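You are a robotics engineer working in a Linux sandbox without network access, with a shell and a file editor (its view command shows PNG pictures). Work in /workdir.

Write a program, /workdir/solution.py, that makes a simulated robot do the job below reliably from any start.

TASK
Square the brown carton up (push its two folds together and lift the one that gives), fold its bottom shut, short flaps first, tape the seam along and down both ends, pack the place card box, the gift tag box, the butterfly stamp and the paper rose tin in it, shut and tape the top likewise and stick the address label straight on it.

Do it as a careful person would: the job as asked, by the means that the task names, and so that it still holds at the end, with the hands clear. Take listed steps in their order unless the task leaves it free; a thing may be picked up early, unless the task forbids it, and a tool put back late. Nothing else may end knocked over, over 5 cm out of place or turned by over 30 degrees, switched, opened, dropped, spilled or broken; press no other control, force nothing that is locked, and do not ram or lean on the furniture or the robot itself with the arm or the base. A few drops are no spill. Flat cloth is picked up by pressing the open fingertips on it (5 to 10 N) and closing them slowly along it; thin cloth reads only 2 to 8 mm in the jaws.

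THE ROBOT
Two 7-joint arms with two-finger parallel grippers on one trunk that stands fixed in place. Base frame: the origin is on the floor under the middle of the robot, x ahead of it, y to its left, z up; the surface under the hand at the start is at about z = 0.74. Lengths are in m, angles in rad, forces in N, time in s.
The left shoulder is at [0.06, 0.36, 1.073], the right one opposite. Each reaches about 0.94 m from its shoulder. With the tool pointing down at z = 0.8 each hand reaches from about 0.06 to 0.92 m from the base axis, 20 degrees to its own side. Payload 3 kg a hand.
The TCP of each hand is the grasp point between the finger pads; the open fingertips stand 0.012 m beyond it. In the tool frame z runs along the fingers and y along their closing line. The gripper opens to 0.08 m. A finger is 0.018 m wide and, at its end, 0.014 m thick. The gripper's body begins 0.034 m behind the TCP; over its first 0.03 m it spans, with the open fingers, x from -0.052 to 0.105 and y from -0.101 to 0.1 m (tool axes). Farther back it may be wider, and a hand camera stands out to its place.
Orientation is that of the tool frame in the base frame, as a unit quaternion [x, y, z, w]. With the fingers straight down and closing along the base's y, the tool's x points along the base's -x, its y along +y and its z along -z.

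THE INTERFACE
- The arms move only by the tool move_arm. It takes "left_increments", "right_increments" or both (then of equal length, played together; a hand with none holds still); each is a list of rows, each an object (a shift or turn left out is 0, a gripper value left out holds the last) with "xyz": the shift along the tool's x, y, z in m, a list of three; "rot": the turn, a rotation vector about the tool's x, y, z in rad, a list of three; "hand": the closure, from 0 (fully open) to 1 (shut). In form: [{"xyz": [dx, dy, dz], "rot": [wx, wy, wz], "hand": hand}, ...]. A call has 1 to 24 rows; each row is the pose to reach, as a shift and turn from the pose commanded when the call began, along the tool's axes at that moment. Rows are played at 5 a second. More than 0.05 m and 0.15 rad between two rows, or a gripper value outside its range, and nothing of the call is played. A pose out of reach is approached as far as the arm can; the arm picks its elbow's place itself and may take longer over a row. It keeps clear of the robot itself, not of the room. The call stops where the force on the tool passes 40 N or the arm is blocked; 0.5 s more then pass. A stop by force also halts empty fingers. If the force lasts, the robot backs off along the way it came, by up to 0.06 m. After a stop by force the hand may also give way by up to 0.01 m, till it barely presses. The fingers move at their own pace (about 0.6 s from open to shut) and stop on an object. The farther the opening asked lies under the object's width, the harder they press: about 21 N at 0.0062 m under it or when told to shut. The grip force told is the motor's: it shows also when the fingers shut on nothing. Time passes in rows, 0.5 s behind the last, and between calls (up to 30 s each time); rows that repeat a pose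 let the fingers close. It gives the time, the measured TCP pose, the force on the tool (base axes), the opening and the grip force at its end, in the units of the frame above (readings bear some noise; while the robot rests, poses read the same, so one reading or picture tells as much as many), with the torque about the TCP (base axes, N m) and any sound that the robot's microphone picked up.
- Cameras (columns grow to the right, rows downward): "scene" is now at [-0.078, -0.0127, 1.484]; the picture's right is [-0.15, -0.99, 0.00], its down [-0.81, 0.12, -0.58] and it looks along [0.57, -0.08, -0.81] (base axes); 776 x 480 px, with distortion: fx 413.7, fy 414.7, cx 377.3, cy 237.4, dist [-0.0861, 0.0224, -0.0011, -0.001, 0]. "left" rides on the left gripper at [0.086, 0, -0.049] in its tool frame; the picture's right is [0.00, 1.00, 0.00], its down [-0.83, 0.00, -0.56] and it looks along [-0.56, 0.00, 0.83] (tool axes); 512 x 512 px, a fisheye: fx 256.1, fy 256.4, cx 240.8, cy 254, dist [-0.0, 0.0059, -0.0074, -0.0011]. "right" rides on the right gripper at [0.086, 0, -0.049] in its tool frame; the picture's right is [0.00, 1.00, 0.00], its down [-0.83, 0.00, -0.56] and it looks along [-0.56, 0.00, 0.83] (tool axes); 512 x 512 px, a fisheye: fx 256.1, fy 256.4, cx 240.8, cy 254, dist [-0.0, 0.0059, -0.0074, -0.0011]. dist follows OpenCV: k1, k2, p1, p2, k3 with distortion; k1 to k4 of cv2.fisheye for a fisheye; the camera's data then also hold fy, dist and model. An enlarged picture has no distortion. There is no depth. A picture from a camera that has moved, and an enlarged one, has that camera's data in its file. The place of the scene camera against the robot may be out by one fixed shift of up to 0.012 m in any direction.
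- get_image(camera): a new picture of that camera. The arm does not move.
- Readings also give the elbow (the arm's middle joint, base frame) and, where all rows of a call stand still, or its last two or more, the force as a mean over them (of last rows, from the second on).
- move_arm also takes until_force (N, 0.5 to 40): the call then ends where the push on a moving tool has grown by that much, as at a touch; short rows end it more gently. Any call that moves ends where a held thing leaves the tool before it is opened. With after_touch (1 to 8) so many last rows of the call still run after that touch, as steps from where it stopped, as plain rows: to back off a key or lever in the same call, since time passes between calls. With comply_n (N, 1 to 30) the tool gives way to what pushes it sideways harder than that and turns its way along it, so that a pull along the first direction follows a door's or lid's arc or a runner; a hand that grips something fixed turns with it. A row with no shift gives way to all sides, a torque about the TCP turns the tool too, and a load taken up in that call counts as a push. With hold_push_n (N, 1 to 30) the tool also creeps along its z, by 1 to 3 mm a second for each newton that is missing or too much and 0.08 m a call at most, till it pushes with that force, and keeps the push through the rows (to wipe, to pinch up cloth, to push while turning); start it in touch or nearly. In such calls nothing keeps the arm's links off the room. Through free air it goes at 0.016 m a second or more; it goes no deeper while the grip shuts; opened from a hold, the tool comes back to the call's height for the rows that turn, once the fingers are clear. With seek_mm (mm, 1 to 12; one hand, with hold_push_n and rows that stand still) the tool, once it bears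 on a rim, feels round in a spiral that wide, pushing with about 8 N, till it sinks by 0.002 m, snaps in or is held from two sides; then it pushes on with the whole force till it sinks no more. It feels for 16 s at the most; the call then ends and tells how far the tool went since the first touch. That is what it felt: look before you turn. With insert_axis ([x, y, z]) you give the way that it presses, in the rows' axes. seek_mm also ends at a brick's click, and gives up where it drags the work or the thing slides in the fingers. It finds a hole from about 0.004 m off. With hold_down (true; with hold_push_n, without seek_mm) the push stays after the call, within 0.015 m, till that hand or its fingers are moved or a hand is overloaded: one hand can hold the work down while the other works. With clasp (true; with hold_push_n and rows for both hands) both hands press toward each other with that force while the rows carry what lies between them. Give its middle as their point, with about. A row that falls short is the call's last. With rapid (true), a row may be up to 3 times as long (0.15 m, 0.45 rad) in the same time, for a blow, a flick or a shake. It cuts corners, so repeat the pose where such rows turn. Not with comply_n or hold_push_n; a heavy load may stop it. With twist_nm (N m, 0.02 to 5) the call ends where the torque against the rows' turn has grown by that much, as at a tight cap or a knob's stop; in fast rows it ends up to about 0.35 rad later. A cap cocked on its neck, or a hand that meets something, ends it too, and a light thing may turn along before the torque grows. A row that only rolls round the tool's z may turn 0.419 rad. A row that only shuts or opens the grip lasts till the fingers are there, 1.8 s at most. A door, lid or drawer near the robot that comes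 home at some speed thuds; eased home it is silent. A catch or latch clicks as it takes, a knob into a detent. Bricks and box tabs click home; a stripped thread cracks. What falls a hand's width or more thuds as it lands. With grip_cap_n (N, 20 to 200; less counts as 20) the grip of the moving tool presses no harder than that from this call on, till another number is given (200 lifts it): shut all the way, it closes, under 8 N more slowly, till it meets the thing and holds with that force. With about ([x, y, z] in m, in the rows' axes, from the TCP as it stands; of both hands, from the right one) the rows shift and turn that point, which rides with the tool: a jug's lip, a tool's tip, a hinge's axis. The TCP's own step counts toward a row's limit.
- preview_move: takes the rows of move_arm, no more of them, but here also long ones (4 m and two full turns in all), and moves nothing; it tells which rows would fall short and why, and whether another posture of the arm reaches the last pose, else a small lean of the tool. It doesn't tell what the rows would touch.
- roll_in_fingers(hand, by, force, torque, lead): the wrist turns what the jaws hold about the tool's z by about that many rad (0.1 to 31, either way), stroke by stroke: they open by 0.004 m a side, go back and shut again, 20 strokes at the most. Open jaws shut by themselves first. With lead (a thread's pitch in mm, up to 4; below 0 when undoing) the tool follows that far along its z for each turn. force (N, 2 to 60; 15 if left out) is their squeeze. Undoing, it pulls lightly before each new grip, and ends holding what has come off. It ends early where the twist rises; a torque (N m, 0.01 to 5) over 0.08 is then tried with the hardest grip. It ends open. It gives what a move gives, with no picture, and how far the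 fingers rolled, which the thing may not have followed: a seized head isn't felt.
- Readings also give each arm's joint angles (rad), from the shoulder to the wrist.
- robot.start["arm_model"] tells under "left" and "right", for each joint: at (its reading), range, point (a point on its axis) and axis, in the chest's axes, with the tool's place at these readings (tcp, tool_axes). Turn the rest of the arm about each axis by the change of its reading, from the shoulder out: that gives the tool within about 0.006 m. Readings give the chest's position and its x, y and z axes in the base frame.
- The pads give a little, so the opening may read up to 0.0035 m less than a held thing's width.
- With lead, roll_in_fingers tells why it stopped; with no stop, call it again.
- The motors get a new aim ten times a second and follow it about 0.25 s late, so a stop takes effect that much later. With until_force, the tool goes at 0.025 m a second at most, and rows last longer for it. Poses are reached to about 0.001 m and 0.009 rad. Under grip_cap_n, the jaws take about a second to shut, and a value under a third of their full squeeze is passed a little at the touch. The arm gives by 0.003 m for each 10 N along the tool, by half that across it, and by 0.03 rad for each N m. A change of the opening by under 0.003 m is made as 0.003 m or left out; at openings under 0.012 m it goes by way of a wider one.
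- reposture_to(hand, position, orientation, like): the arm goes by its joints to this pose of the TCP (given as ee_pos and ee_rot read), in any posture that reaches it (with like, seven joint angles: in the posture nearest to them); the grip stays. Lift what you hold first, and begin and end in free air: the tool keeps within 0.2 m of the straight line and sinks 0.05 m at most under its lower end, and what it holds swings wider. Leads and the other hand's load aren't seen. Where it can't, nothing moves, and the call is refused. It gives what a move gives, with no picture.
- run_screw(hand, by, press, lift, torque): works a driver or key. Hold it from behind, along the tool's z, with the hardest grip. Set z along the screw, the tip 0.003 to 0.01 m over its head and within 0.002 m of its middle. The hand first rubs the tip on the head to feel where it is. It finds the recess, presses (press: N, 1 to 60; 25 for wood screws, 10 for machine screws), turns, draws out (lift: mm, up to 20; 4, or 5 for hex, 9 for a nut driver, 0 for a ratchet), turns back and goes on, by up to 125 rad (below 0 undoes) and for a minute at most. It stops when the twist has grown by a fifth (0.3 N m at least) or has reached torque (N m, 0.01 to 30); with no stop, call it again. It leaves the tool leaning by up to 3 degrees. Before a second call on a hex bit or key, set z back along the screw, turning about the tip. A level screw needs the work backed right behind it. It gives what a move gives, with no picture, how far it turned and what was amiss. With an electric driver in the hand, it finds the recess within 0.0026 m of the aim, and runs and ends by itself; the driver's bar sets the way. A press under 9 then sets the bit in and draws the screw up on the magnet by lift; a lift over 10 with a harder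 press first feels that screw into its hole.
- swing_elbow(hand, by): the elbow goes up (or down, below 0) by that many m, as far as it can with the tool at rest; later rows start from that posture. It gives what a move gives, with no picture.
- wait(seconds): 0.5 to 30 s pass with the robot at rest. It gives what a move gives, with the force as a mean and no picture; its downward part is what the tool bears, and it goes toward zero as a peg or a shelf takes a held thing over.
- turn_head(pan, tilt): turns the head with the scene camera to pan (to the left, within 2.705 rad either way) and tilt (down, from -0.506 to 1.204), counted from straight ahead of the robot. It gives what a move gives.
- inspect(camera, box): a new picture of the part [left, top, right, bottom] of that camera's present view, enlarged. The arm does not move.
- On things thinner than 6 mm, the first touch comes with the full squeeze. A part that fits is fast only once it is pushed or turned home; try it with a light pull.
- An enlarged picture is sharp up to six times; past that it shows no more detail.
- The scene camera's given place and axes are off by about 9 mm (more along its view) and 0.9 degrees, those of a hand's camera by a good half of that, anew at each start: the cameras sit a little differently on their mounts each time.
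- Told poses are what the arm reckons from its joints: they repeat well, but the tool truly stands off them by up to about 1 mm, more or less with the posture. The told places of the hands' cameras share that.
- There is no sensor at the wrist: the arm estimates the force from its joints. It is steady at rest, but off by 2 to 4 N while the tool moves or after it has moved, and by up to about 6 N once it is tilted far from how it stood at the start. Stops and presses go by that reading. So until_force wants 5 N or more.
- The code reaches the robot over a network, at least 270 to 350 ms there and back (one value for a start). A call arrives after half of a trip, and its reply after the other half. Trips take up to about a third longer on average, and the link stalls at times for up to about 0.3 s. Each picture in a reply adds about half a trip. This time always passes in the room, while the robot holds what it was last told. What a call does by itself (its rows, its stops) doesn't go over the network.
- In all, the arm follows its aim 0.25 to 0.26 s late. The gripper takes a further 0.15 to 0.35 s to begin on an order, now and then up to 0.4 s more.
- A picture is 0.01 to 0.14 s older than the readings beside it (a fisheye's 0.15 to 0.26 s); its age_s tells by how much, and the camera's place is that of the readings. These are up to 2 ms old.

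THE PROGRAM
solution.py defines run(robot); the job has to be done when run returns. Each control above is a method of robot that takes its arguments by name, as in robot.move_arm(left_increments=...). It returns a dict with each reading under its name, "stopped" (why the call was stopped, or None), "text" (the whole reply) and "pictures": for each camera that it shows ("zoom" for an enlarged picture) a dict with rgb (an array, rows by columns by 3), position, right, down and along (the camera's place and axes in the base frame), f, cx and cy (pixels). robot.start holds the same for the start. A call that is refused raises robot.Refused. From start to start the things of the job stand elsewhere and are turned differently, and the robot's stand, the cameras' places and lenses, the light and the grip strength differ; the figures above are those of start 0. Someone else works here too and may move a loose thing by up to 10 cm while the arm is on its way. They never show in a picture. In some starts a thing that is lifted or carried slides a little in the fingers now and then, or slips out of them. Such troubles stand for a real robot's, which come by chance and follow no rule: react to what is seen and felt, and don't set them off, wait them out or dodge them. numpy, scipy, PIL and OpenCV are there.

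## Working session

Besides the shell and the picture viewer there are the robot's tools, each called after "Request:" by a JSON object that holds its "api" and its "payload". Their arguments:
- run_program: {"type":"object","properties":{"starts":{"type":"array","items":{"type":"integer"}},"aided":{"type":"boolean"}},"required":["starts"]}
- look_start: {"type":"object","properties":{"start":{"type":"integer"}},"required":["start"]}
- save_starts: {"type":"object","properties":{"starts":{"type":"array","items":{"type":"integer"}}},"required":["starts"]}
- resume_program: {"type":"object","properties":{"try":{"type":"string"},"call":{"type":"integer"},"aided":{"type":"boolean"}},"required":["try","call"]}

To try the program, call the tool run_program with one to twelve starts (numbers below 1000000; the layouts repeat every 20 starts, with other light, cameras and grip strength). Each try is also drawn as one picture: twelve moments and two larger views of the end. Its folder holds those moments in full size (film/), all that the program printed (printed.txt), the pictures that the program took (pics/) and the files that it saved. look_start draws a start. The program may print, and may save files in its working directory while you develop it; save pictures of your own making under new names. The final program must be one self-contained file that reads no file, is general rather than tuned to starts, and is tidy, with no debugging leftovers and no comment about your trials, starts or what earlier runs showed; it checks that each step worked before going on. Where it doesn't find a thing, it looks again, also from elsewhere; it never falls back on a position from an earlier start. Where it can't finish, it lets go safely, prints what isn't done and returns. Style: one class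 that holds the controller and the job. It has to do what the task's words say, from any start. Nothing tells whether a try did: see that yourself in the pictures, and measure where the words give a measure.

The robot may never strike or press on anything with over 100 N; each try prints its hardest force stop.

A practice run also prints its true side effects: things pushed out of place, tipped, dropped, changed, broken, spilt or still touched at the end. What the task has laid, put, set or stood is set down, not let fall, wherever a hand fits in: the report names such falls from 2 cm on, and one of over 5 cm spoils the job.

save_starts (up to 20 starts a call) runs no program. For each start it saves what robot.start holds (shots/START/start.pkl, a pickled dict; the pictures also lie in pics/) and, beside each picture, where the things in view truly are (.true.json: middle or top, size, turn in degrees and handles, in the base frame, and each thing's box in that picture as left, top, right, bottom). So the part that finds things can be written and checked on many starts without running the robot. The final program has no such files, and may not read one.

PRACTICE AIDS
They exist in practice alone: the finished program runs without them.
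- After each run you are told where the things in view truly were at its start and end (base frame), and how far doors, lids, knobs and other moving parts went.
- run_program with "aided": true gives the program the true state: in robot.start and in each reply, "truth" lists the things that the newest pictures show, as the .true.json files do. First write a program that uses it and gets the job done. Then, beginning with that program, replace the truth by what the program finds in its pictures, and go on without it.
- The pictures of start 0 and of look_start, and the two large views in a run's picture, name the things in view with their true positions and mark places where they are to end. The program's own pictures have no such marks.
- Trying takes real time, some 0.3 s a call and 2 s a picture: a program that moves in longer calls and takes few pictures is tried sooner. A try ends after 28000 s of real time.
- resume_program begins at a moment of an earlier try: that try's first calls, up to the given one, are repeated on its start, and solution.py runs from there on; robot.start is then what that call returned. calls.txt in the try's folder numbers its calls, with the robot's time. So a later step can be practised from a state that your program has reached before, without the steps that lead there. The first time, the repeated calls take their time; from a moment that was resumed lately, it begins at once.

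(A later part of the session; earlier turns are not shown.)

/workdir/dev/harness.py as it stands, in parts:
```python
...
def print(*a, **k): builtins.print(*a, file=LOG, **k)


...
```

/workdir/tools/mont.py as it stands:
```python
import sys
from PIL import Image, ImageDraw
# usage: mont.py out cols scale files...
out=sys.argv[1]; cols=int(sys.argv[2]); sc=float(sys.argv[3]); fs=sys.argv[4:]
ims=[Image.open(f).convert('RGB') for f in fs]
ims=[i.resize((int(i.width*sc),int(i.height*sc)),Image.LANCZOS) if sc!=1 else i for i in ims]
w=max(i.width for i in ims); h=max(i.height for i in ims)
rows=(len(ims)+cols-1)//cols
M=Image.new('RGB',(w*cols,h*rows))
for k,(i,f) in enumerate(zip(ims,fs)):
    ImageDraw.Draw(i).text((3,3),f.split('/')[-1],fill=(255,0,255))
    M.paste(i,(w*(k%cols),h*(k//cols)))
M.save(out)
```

View /workdir/runs/145_start356/film.png

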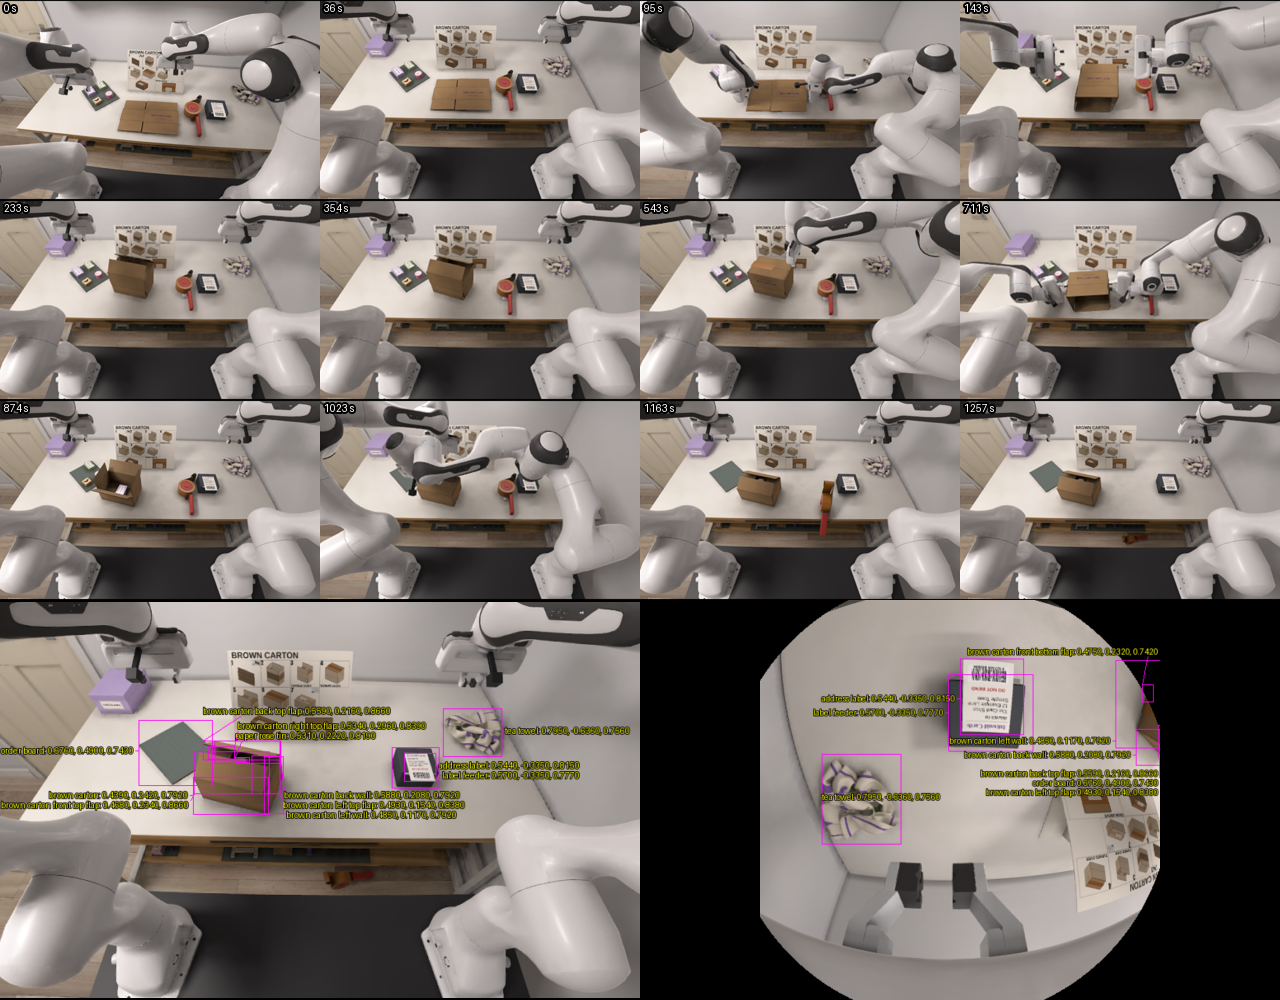

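View /workdir/runs/145_start358/film.png

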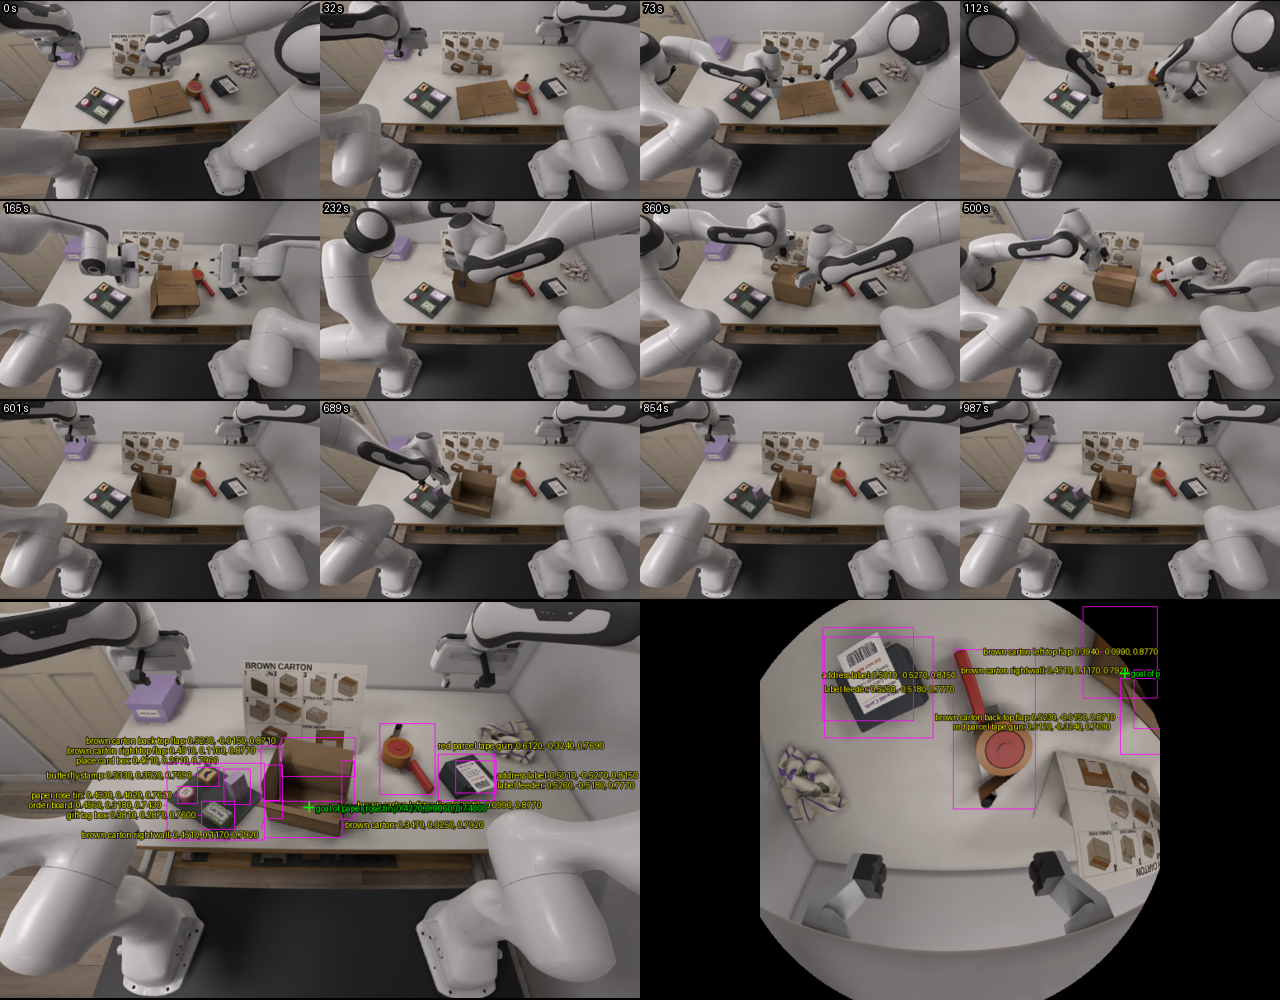

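```bash
cd /workdir; ls runs/145_start356/pics | grep png | tail -22 | tr '\n' ' '; echo; ls runs/145_start358/pics | grep png | tail -32 | tr '\n' ' '; echo; tail -75 runs/145_start356/calls.txt | awk '{printf "%s:%s:%s ", $1,$2,substr($4,1,4)}'; cat src/60_pack.py
```

```text
512_zoom.png 514_right.png 519_zoom.png 522_zoom.png 525_right.png 528_right.png 539_scene.png 540_zoom.png 543_right.png 554_scene.png 555_zoom.png 558_right.png 568_scene.png 569_zoom.png 572_right.png 582_scene.png 583_zoom.png 586_right.png 597_scene.png 598_zoom.png 601_scene.png 603_right.png 
349_left.png 353_left.png 356_left.png 360_left.png 364_left.png 372_left.png 375_left.png 379_left.png 384_left.png 388_left.png 392_left.png 396_left.png 401_left.png 405_left.png 409_left.png 413_left.png 418_left.png 422_left.png 426_left.png 430_left.png 438_left.png 442_left.png 446_left.png 450_left.png 455_left.png 459_left.png 463_left.png 467_left.png 471_left.png 476_left.png 480_left.png 484_left.png 
482:1083.7:repo 483:1088.2:repo 484:1089.3:move 485:1089.7:get_ 486:1094.8:insp 487:1098.0:repo 488:1100.0:move 489:1100.3:get_ 490:1105.0:move 491:1106.2:move 492:1107.3:move 493:1108.3:move 494:1110.2:move 495:1112.1:move 496:1114.0:move 497:1116.7:move 498:1119.0:repo 499:1120.1:move 500:1120.5:get_ 501:1125.8:insp 502:1135.0:repo 503:1137.0:move 504:1137.3:get_ 505:1142.1:move 506:1143.2:move 507:1144.2:move 508:1145.3:move 509:1149.3:move 510:1150.9:move 511:1153.2:move 512:1161.9:repo 513:1162.9:move 514:1163.3:get_ 515:1168.2:insp 516:1173.5:repo 517:1175.5:move 518:1175.9:get_ 519:1180.6:move 520:1181.7:move 521:1182.8:move 522:1183.9:move 523:1187.8:move 524:1189.5:move 525:1191.7:move 526:1196.4:repo 527:1197.5:move 528:1197.9:get_ 529:1203.2:insp 530:1208.7:repo 531:1210.6:move 532:1210.9:get_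 533:1215.7:move 534:1216.8:move 535:1218.0:move 536:1219.0:move 537:1220.2:move 538:1224.1:move 539:1225.8:move 540:1228.1:move 541:1232.9:repo 542:1234.0:move 543:1234.4:get_ 544:1239.5:insp 545:1241.4:move 546:1242.5:move 547:1242.9:get_ 548:1245.3:move 549:1245.7:get_ 550:1247.6:move 551:1249.7:repo 552:1250.9:move 553:1252.7:move 554:1254.6:move 555:1256.1:move 556:1257.2:move     # ------------------------------------------------------------------ the goods

    def grasps(self, name, cartons):
        """The ways round in which a thing can be gripped, and their merits with the open carton at each of the places.

        What counts is room for the hand, reach, and little turning on the way to the carton."""
        (length, width, _), place, steps, merits = GOODS[name], self.places[name], [], []
        for yaw in range(0, 360, 180 if length > width else 90 if SEARCH[name][0] else 15):
            steps.append(placed(np.array([0, 0, 0, yaw]), self.at_goods(name)))
            step = placed(place, steps[-1])
            hand = self.swept([step, backed(step, 0.04)])
            room = np.minimum(self.room_left('open carton', cartons, hand),
                              self.room(hand, np.zeros((1, 4)), ['leaflet']))
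            stretch = max(np.linalg.norm(wrist('left', step['left'])) - 0.76, 0)
            merits.append(np.minimum(room, 0.02) - abs(wrap(place[3] + yaw - 165)) / 20000 - stretch)
        return steps, np.array(merits)

    def best_grasp(self, name):
        """The best way round as things lie now, when the fingers also have to get down between the goods."""
        steps, merits = self.grasps(name, self.places['carton'][None])
        place, others = self.places[name][None], self.around_carton() - {name, 'board'}
        rooms = [self.room_to_grip(step, GOODS[name][1] + SPARE, place, others) for step in steps]
        return steps[np.argmax(merits + 3 * np.minimum(rooms, 0))]

    def overlook(self, name):
        """A picture from above a thing, in which the goods that are still to be packed are found anew."""
        self.hover(np.zeros(4), self.view('left', name), 0, 0.08)
        picture = self.look('left')
        for other in GOODS.keys() & self.places.keys() - {self.stray}:
            self.see(other, picture, shown=1.5)
        return picture

    def take(self, name):
        """Grips a thing and lifts it. The more often that fails, the more room is made around it."""
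        for failures in range(6):
            step, width = self.best_grasp(name), GOODS[name][1]
            if (self.grippable(name, step, width + SPARE * (1 + failures / 2), 'open carton')
                    and self.grasp(name, step, width, spare=SPARE)):
                self.held['left'] = name
                return self.shift(['left'], 0.04 * Z, pace=0.01)
            self.overlook(name)
        raise RuntimeError(f'the {name} could not be gripped')

    def set_down(self, step):
        """Lowers what the left hand carries until it stands, at about this step, and lets go."""
        self.move(shifted(step, 0.025 * Z), pace=0.015)
        self.move(shifted(step, -0.002 * Z), pace=0.002, until_force=6)
        self.grip('left', GOODS[self.held.pop('left')][1] + 0.012)
        self.shift(['left'], 0.03 * Z, pace=0.01)
        self.rise(['left'])

    def pack(self, name):
        if name in self.places:
            _, _, x, z = STOWAGE[name]
            stowed = placed(np.array([x, 0, z, 180]), self.at_goods(name))
            self.fetch(UPRIGHT)
            self.take(name)
            self.set_down(placed(self.approach('carton', stowed, 0.2 - z, None), stowed))
            del self.places[name]

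    def shows_outside(self):
        """Whether the stray thing shows on the table around where it slipped, from afar or from above."""
        slip, carton = self.places[self.stray], self.places['carton']
        for camera in ('scene', 'left'):
            if camera == 'left':
                beside = max((slip - carton)[:3] @ heading(carton[3] + 90), END + 0.03)
                self.hover(carton, {'left': (np.array([0.03, beside, 0.3]), DOWN)}, 0, 0.08)
            _, score = self.lie(self.look(camera), 0.25, 0.008)
            room = self.room(UNDERFOOT, self.places[self.stray][None], ['carton', 'leaflet', 'table edge'])[0]
            if score > 0.4 and room > 0:
                return True
            self.places[self.stray] = slip
        return False

    def topple(self, name, failures):
        """Grips a thing that stands on its edge, leans it past its balance to the side with more room, and lets go."""
        def leant(angle):
            pivot, spin = np.sign(angle) * width / 2 * Y, turn(X, -angle)
            return {'left': (pivot + spin.apply((height - 0.003) * Z - pivot) + 0.003 * Z, spin * attitude)}

        (_, height, width), place = GOODS[self.stray], self.places[name]
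        attitude = frame(-Z, -np.copysign(1, heading(place[3])[0]) * X)
        others = {*self.around_carton(), 'carton'} - {self.stray, 'board'}
        angle = max((-42, 42), key=lambda angle: self.room(self.swept([leant(angle)]), place[None], others)[0])
        if (self.grippable(name, leant(0), width + SPARE * (1 + failures), 'open carton')
                and self.grasp(name, leant(0), width, [placed(place, leant(angle))], SPARE, 0.02)):
            leaning_over = [leant(share * angle) for share in (0.25, 0.5, 0.75, 1)]
            self.play(self.places[name], *leaning_over, pace=0.004, until_force=12)
            self.grip('left', width + 0.025)
            self.move(backed({'left': self.aim['left']}, 0.05), pace=0.01)
        self.rest(['left'])

    def lay_flat(self):
        """Looks from above at the stray thing, and topples it if it has landed on its edge."""
        for failures in range(6):
            name, _ = self.lie(self.overlook(self.stray), 0.07, 0.006)
            if name == self.stray:
                return
            self.topple(name, failures)
        raise RuntimeError(f'the {self.stray} does not lie flat')

    def put_back(self, name):
        place, step = self.places[name], self.best_grasp(name)
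        self.hover(place, step, 0.06, None)
        self.set_down(placed(place, step))
```

```bash
cd /workdir; ls runs/145_start356/pics | grep png | tail -34 | head -14 | tr '\n' ' '; python3 tools/mont.py /tmp/m.png 4 0.62 runs/145_start356/pics/{540_zoom,543_right,555_zoom,558_right,569_zoom,572_right,583_zoom,586_right}.png;  awk '$1>=455 && $1<=486 {printf "%s:%s:%s ", $1,$2,substr($4,1,4)}' runs/145_start356/calls.txt; ls runs/145_start358/pics | grep png | tail -42 | head -12 | tr '\n' ' '
```

```text
441_left.png 444_left.png 447_left.png 452_zoom.png 460_left.png 463_left.png 469_zoom.png 476_left.png 479_left.png 484_zoom.png 492_zoom.png 501_zoom.png 512_zoom.png 514_right.png 455:1025.3:move 456:1027.7:repo 457:1031.0:repo 458:1032.2:move 459:1032.7:insp 460:1037.2:move 461:1037.6:get_ 462:1040.2:move 463:1042.5:repo 464:1043.6:move 465:1048.1:move 466:1048.5:insp 467:1050.7:move 468:1053.9:move 469:1054.3:insp 470:1060.8:move 471:1062.5:move 472:1062.9:get_ 473:1064.3:move 474:1066.8:move 475:1067.1:get_ 476:1069.5:move 477:1071.7:move 478:1074.2:move 479:1076.1:move 480:1078.2:move 481:1080.7:move 482:1083.7:repo 483:1088.2:repo 484:1089.3:move 485:1089.7:get_ 486:1094.8:insp 285_zoom.png 299_zoom.png 304_zoom.png 318_zoom.png 321_zoom.png 329_zoom.png 332_left.png 335_left.png 344_scene.png 346_left.png 349_left.png 353_left.png 
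```

View /tmp/m.png

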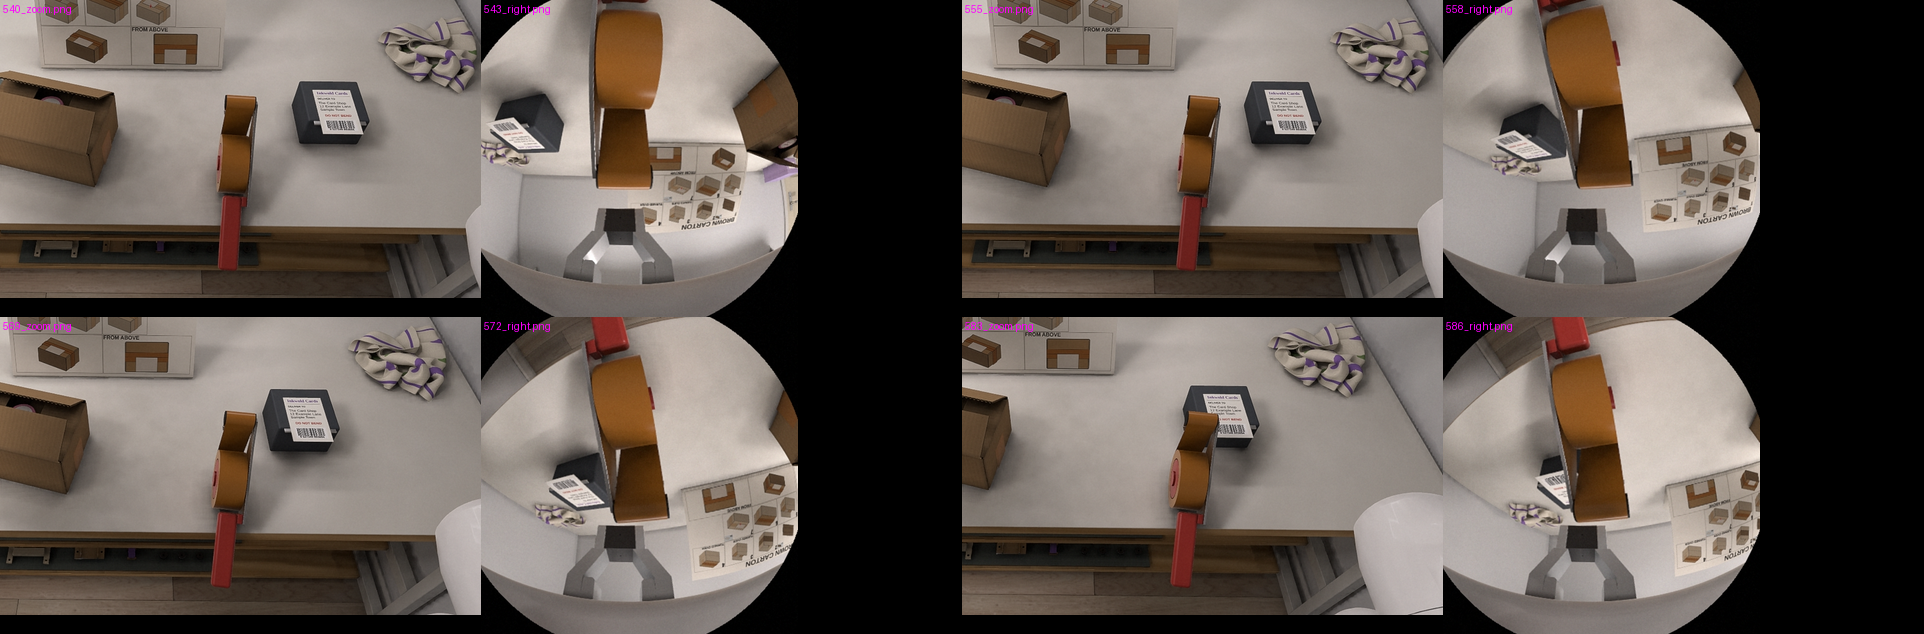

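```bash
cd /workdir; python3 - <<'E'
import glob,collections,re
c=collections.Counter(); n=0; withslip=0; bad=[]
for d in sorted(glob.glob('runs/1[0-4]*_start*')):
    t=''
    for f in('printed.txt','log.txt'):
        try: t+=open(d+'/'+f).read()
        except Exception: pass
    if not ('The job is done' in t or 'Not done' in t or '== 14' in t): continue
    n+=1; s=re.findall(r'the ([a-z ]+) slipped out',t); withslip+=bool(s); c.update(s)
    if 'Not done' in t: bad.append((d[5:],[l[9:60] for l in t.split('\n') if l.startswith('Trouble')][:5]))
print(n,withslip,c)
for b in bad: print(b)
E
grep -h -A4 "^TROUBLE at" runs/1[01]*/log.txt runs/09*/log.txt | grep -B3 "slipped out of the left" | grep "TROUBLE at" | sed 's/.*\[//' | tr -d "0-9:" | sort | uniq -c | sort -rn | head; grep -n "^GOODS\|^STOWAGE" -A5 src/00_head.py; sed -n 232,240p src/00_head.py
```

```text
86 24 Counter({'gun': 14, 'gift tag box': 6, 'place card box': 5, 'paper rose tin': 3, 'butterfly stamp': 1})
('127_start280', ['the left hand fell short of its pose.', 'the gun slipped out of the right hand.', 'stopped in row 1 (right hand): the force on the too', 'the label is not to be seen.', 'the label is not to be seen.'])
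('135_start310', ['stopped in row 3 (left hand): the force on the tool', 'the gun slipped out of the right hand.', 'the gun could not be moved.', 'the gun could not be moved.'])
('135_start312', ['stopped in row 5 (left hand): the force on the tool', 'the right hand found nothing to press on.', 'n letting go: the gun slipped out of the right hand', 'n letting go: stopped in row 7 (right hand): the ar', 'n letting go: stopped in row 4 (right hand): the ar'])
('135_start315', ['stopped in row 7 (left hand): the force on the tool', 'the place card box slipped out of the left hand.', 'stopped in row 15 (right hand): the arm was blocked', 'stopped in row 14 (right hand): the arm was blocked', 'stopped in row 15 (right hand): the arm was blocked'])
('145_start356', ['the gun slipped out of the right hand.', 'the gift tag box slipped out of the left hand.', 'the gun slipped out of the right hand.', 'stopped in row 5 (right hand): the force on the too', 'the gun is not to be seen.'])
('145_start358', ['the gun slipped out of the right hand.', 'the place card box slipped out of the left hand.', 'the place card box could not be gripped.', 'the place card box could not be gripped.'])
      5 '<lambda>', 'pack', 'approach', 'hover', 'rise', 'move', 'check_loads']
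      2 '<lambda>', 'pack', 'take', 'shift', 'move', 'check_loads']
      1 '<lambda>', 'pack', 'approach', 'hover', 'move', 'check_loads']
231:GOODS = {'place card box': (0.1, 0.055, 0.032), 'gift tag box': (0.085, 0.05, 0.028),
232-         'butterfly stamp': (0.05, 0.05, 0.026), 'paper rose tin': (0.052, 0.052, 0.032)}
233-SPARE = 0.016  # how much wider than that the fingers open
234-
235-LOOKS.update({f'tipped {name}': (LOOKS[name][0], block(-a / 2, a / 2, -c / 2, c / 2, 0.94 * b, 0.9 * b))
236-              for name, (a, b, c) in GOODS.items()})
--
241:STOWAGE = {'place card box': (30, 0.014, -0.012, 0.003), 'gift tag box': (25, 0, -0.012, 0.035),
242-           'butterfly stamp': (25, 0, -0.04, 0.063), 'paper rose tin': (10, 0, 0.016, 0.063)}
243-
244-# How the carton is clasped for each quarter turn: its extent (x from, x to, z from, z to) about the middle of its
245-# walls, the point (x, z) on the end walls that is held, and the roll of the hands at the start.
246-STAND_UP = ((-0.127, 0.127, -0.078, 0.078), (-0.018, 0.045), -45)
         'butterfly stamp': (0.05, 0.05, 0.026), 'paper rose tin': (0.052, 0.052, 0.032)}
SPARE = 0.016  # how much wider than that the fingers open

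LOOKS.update({f'tipped {name}': (LOOKS[name][0], block(-a / 2, a / 2, -c / 2, c / 2, 0.94 * b, 0.9 * b))
              for name, (a, b, c) in GOODS.items()})
SEARCH.update({f'tipped {name}': (90, 0.22) for name in GOODS})

# How each is packed: the hand's pitch, where it grips along the thing, and the thing's x and z in the carton.
# The hand fits in on the middle line only, and the short flaps swing in beside it, so the things are stacked.
```

```bash
cd /workdir; python3 tools/mont.py /tmp/m.png 4 0.7 runs/145_start358/pics/{335_left,344_scene,346_left,349_left,353_left,356_left,360_left,364_left}.png; awk '$1>=283 && $1<=312 {printf "%s:%s:%s ", $1,$2,substr($4,1,4)}' runs/145_start358/calls.txt; sed -n 1,60p src/25_room.py; sed -n 76,110p src/25_room.py; grep -n "def on_top" -A8 src/30_poses.py
```

```text
283:629.7:insp 284:634.3:move 285:634.6:get_ 286:636.1:move 287:638.5:move 288:638.8:get_ 289:641.3:move 290:643.1:move 291:645.0:move 292:646.9:move 293:648.7:move 294:650.3:move 295:652.7:repo 296:653.7:move 297:654.0:get_ 298:657.7:move 299:658.0:get_ 300:660.2:move 301:663.1:move 302:663.4:get_ 303:666.0:move 304:667.8:move 305:670.6:move 306:670.9:get_ 307:673.2:move 308:676.3:move 309:676.6:get_ 310:679.2:move 311:681.2:move 312:683.9:move     # ------------------------------------------------------------------ finding room

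    @staticmethod
    def swept(steps, balls=HAND):
        """The balls that the hands fill in these steps."""
        return np.vstack([np.c_[point + attitude.apply(balls[:, :3]), balls[:, 3]]
                          for step in steps for point, attitude in step.values()])

    @staticmethod
    def beads(outline):
        return np.c_[outline[:, :3], np.zeros(len(outline))]

    def around_carton(self):
        return (BULK.keys() & self.places.keys()) - {'flat carton', 'carton', 'site', 'table edge'}

    def clearance(self, balls, places, there, blocks):
        """How far balls that are put at each of the places stay from blocks: 0.03 at most, below 0 if they overlap."""
        if len(places) > BATCH:
            return np.concatenate([self.clearance(balls, places[first:first + BATCH], there, blocks)
                                   for first in range(0, len(places), BATCH)])
        least = np.full(len(places), 0.03)
        origins = (places[:, 0] - there[0] + 1j * (places[:, 1] - there[1])) * np.exp(-1j * np.radians(there[3]))
        spins = np.exp(1j * np.radians(places[:, 3] - there[3]))
        for x0, x1, y0, y1, height in blocks:
            over = np.maximum(places[0, 2] + balls[:, 2] - there[2] - height, 0)
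            low = over - balls[:, 3] < 0.03
            if low.any():
                points = origins[:, None] + spins[:, None] * (balls[low, 0] + 1j * balls[low, 1])
                x, y = np.maximum(x0 - points.real, points.real - x1), np.maximum(y0 - points.imag, points.imag - y1)
                outside = np.sqrt(np.maximum(x, 0) ** 2 + np.maximum(y, 0) ** 2 + over[low] ** 2)
                away = np.where(outside > 0, outside, np.maximum(x, y))
                least = np.minimum(least, (away - balls[low, 3]).min(1))
        return least

    def room(self, balls, places, names):
        """How far balls of a thing's frame stay from the named things, with that thing at each of the places."""
        return np.min([self.clearance(balls, places, self.places[name.replace('open ', '')], BULK[name])
                       for name in names], axis=0)

    def room_to_grip(self, step, opening, places, names):
        """The room that the hand has to take a step with its fingers that far open."""
        fingertips = [(x, y * (opening / 2 + 0.007), 0.005, 0.007) for x in (-0.004, 0.004) for y in (-1, 1)]
        return self.room(self.swept([step, backed(step, 0.04)], np.vstack([HAND, fingertips])), places, names)

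    def on_board(self, places):
        """How far the places are in from the board's edge."""
        return -self.room(UNDERFOOT, places, ['board'])

    def room_left(self, name, places, balls):
        """How far balls of the base frame stay from a thing if that is put at each of the places."""
        origins = -np.exp(-1j * np.radians(places[:, 3])) * (places[:, 0] + 1j * places[:, 1])
        return self.clearance(balls, np.c_[origins.real, origins.imag, -places[:, 2:]], np.zeros(4), BULK[name])

    def room_to_slide(self, outline, start, places, names):
        """The room that an outline has at each of the places, and on its straight way there."""
        return np.min([self.room(self.beads(outline), start + share * (places - start), names) + leeway
                       for share, leeway in ((0.33, 0.008), (0.67, 0.008), (1, 0.002))], axis=0)

    @staticmethod
    def cramp(steps, places, least):
        return place + np.stack(np.meshgrid(x, y, 0, yaw), -1).reshape(-1, 4)

118:    def on_top(hand, point, yaw, tilt):
119-        """The shut fingertips on a point, the hand leaning toward its camera by an angle."""
120-        return {hand: bring(TIP + np.sign(tilt) * (TIP_EDGE - TIP), point, turn(Z, yaw) * DOWN * turn(Y, -tilt))}
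121-
122-    @staticmethod
123-    def at_label(hand, along, height):
124-        """The fingertips over the label's middle line, slanting so that they close across its faces.
125-
126-        The hand comes in askew, which keeps its wrist off the right shoulder."""
```

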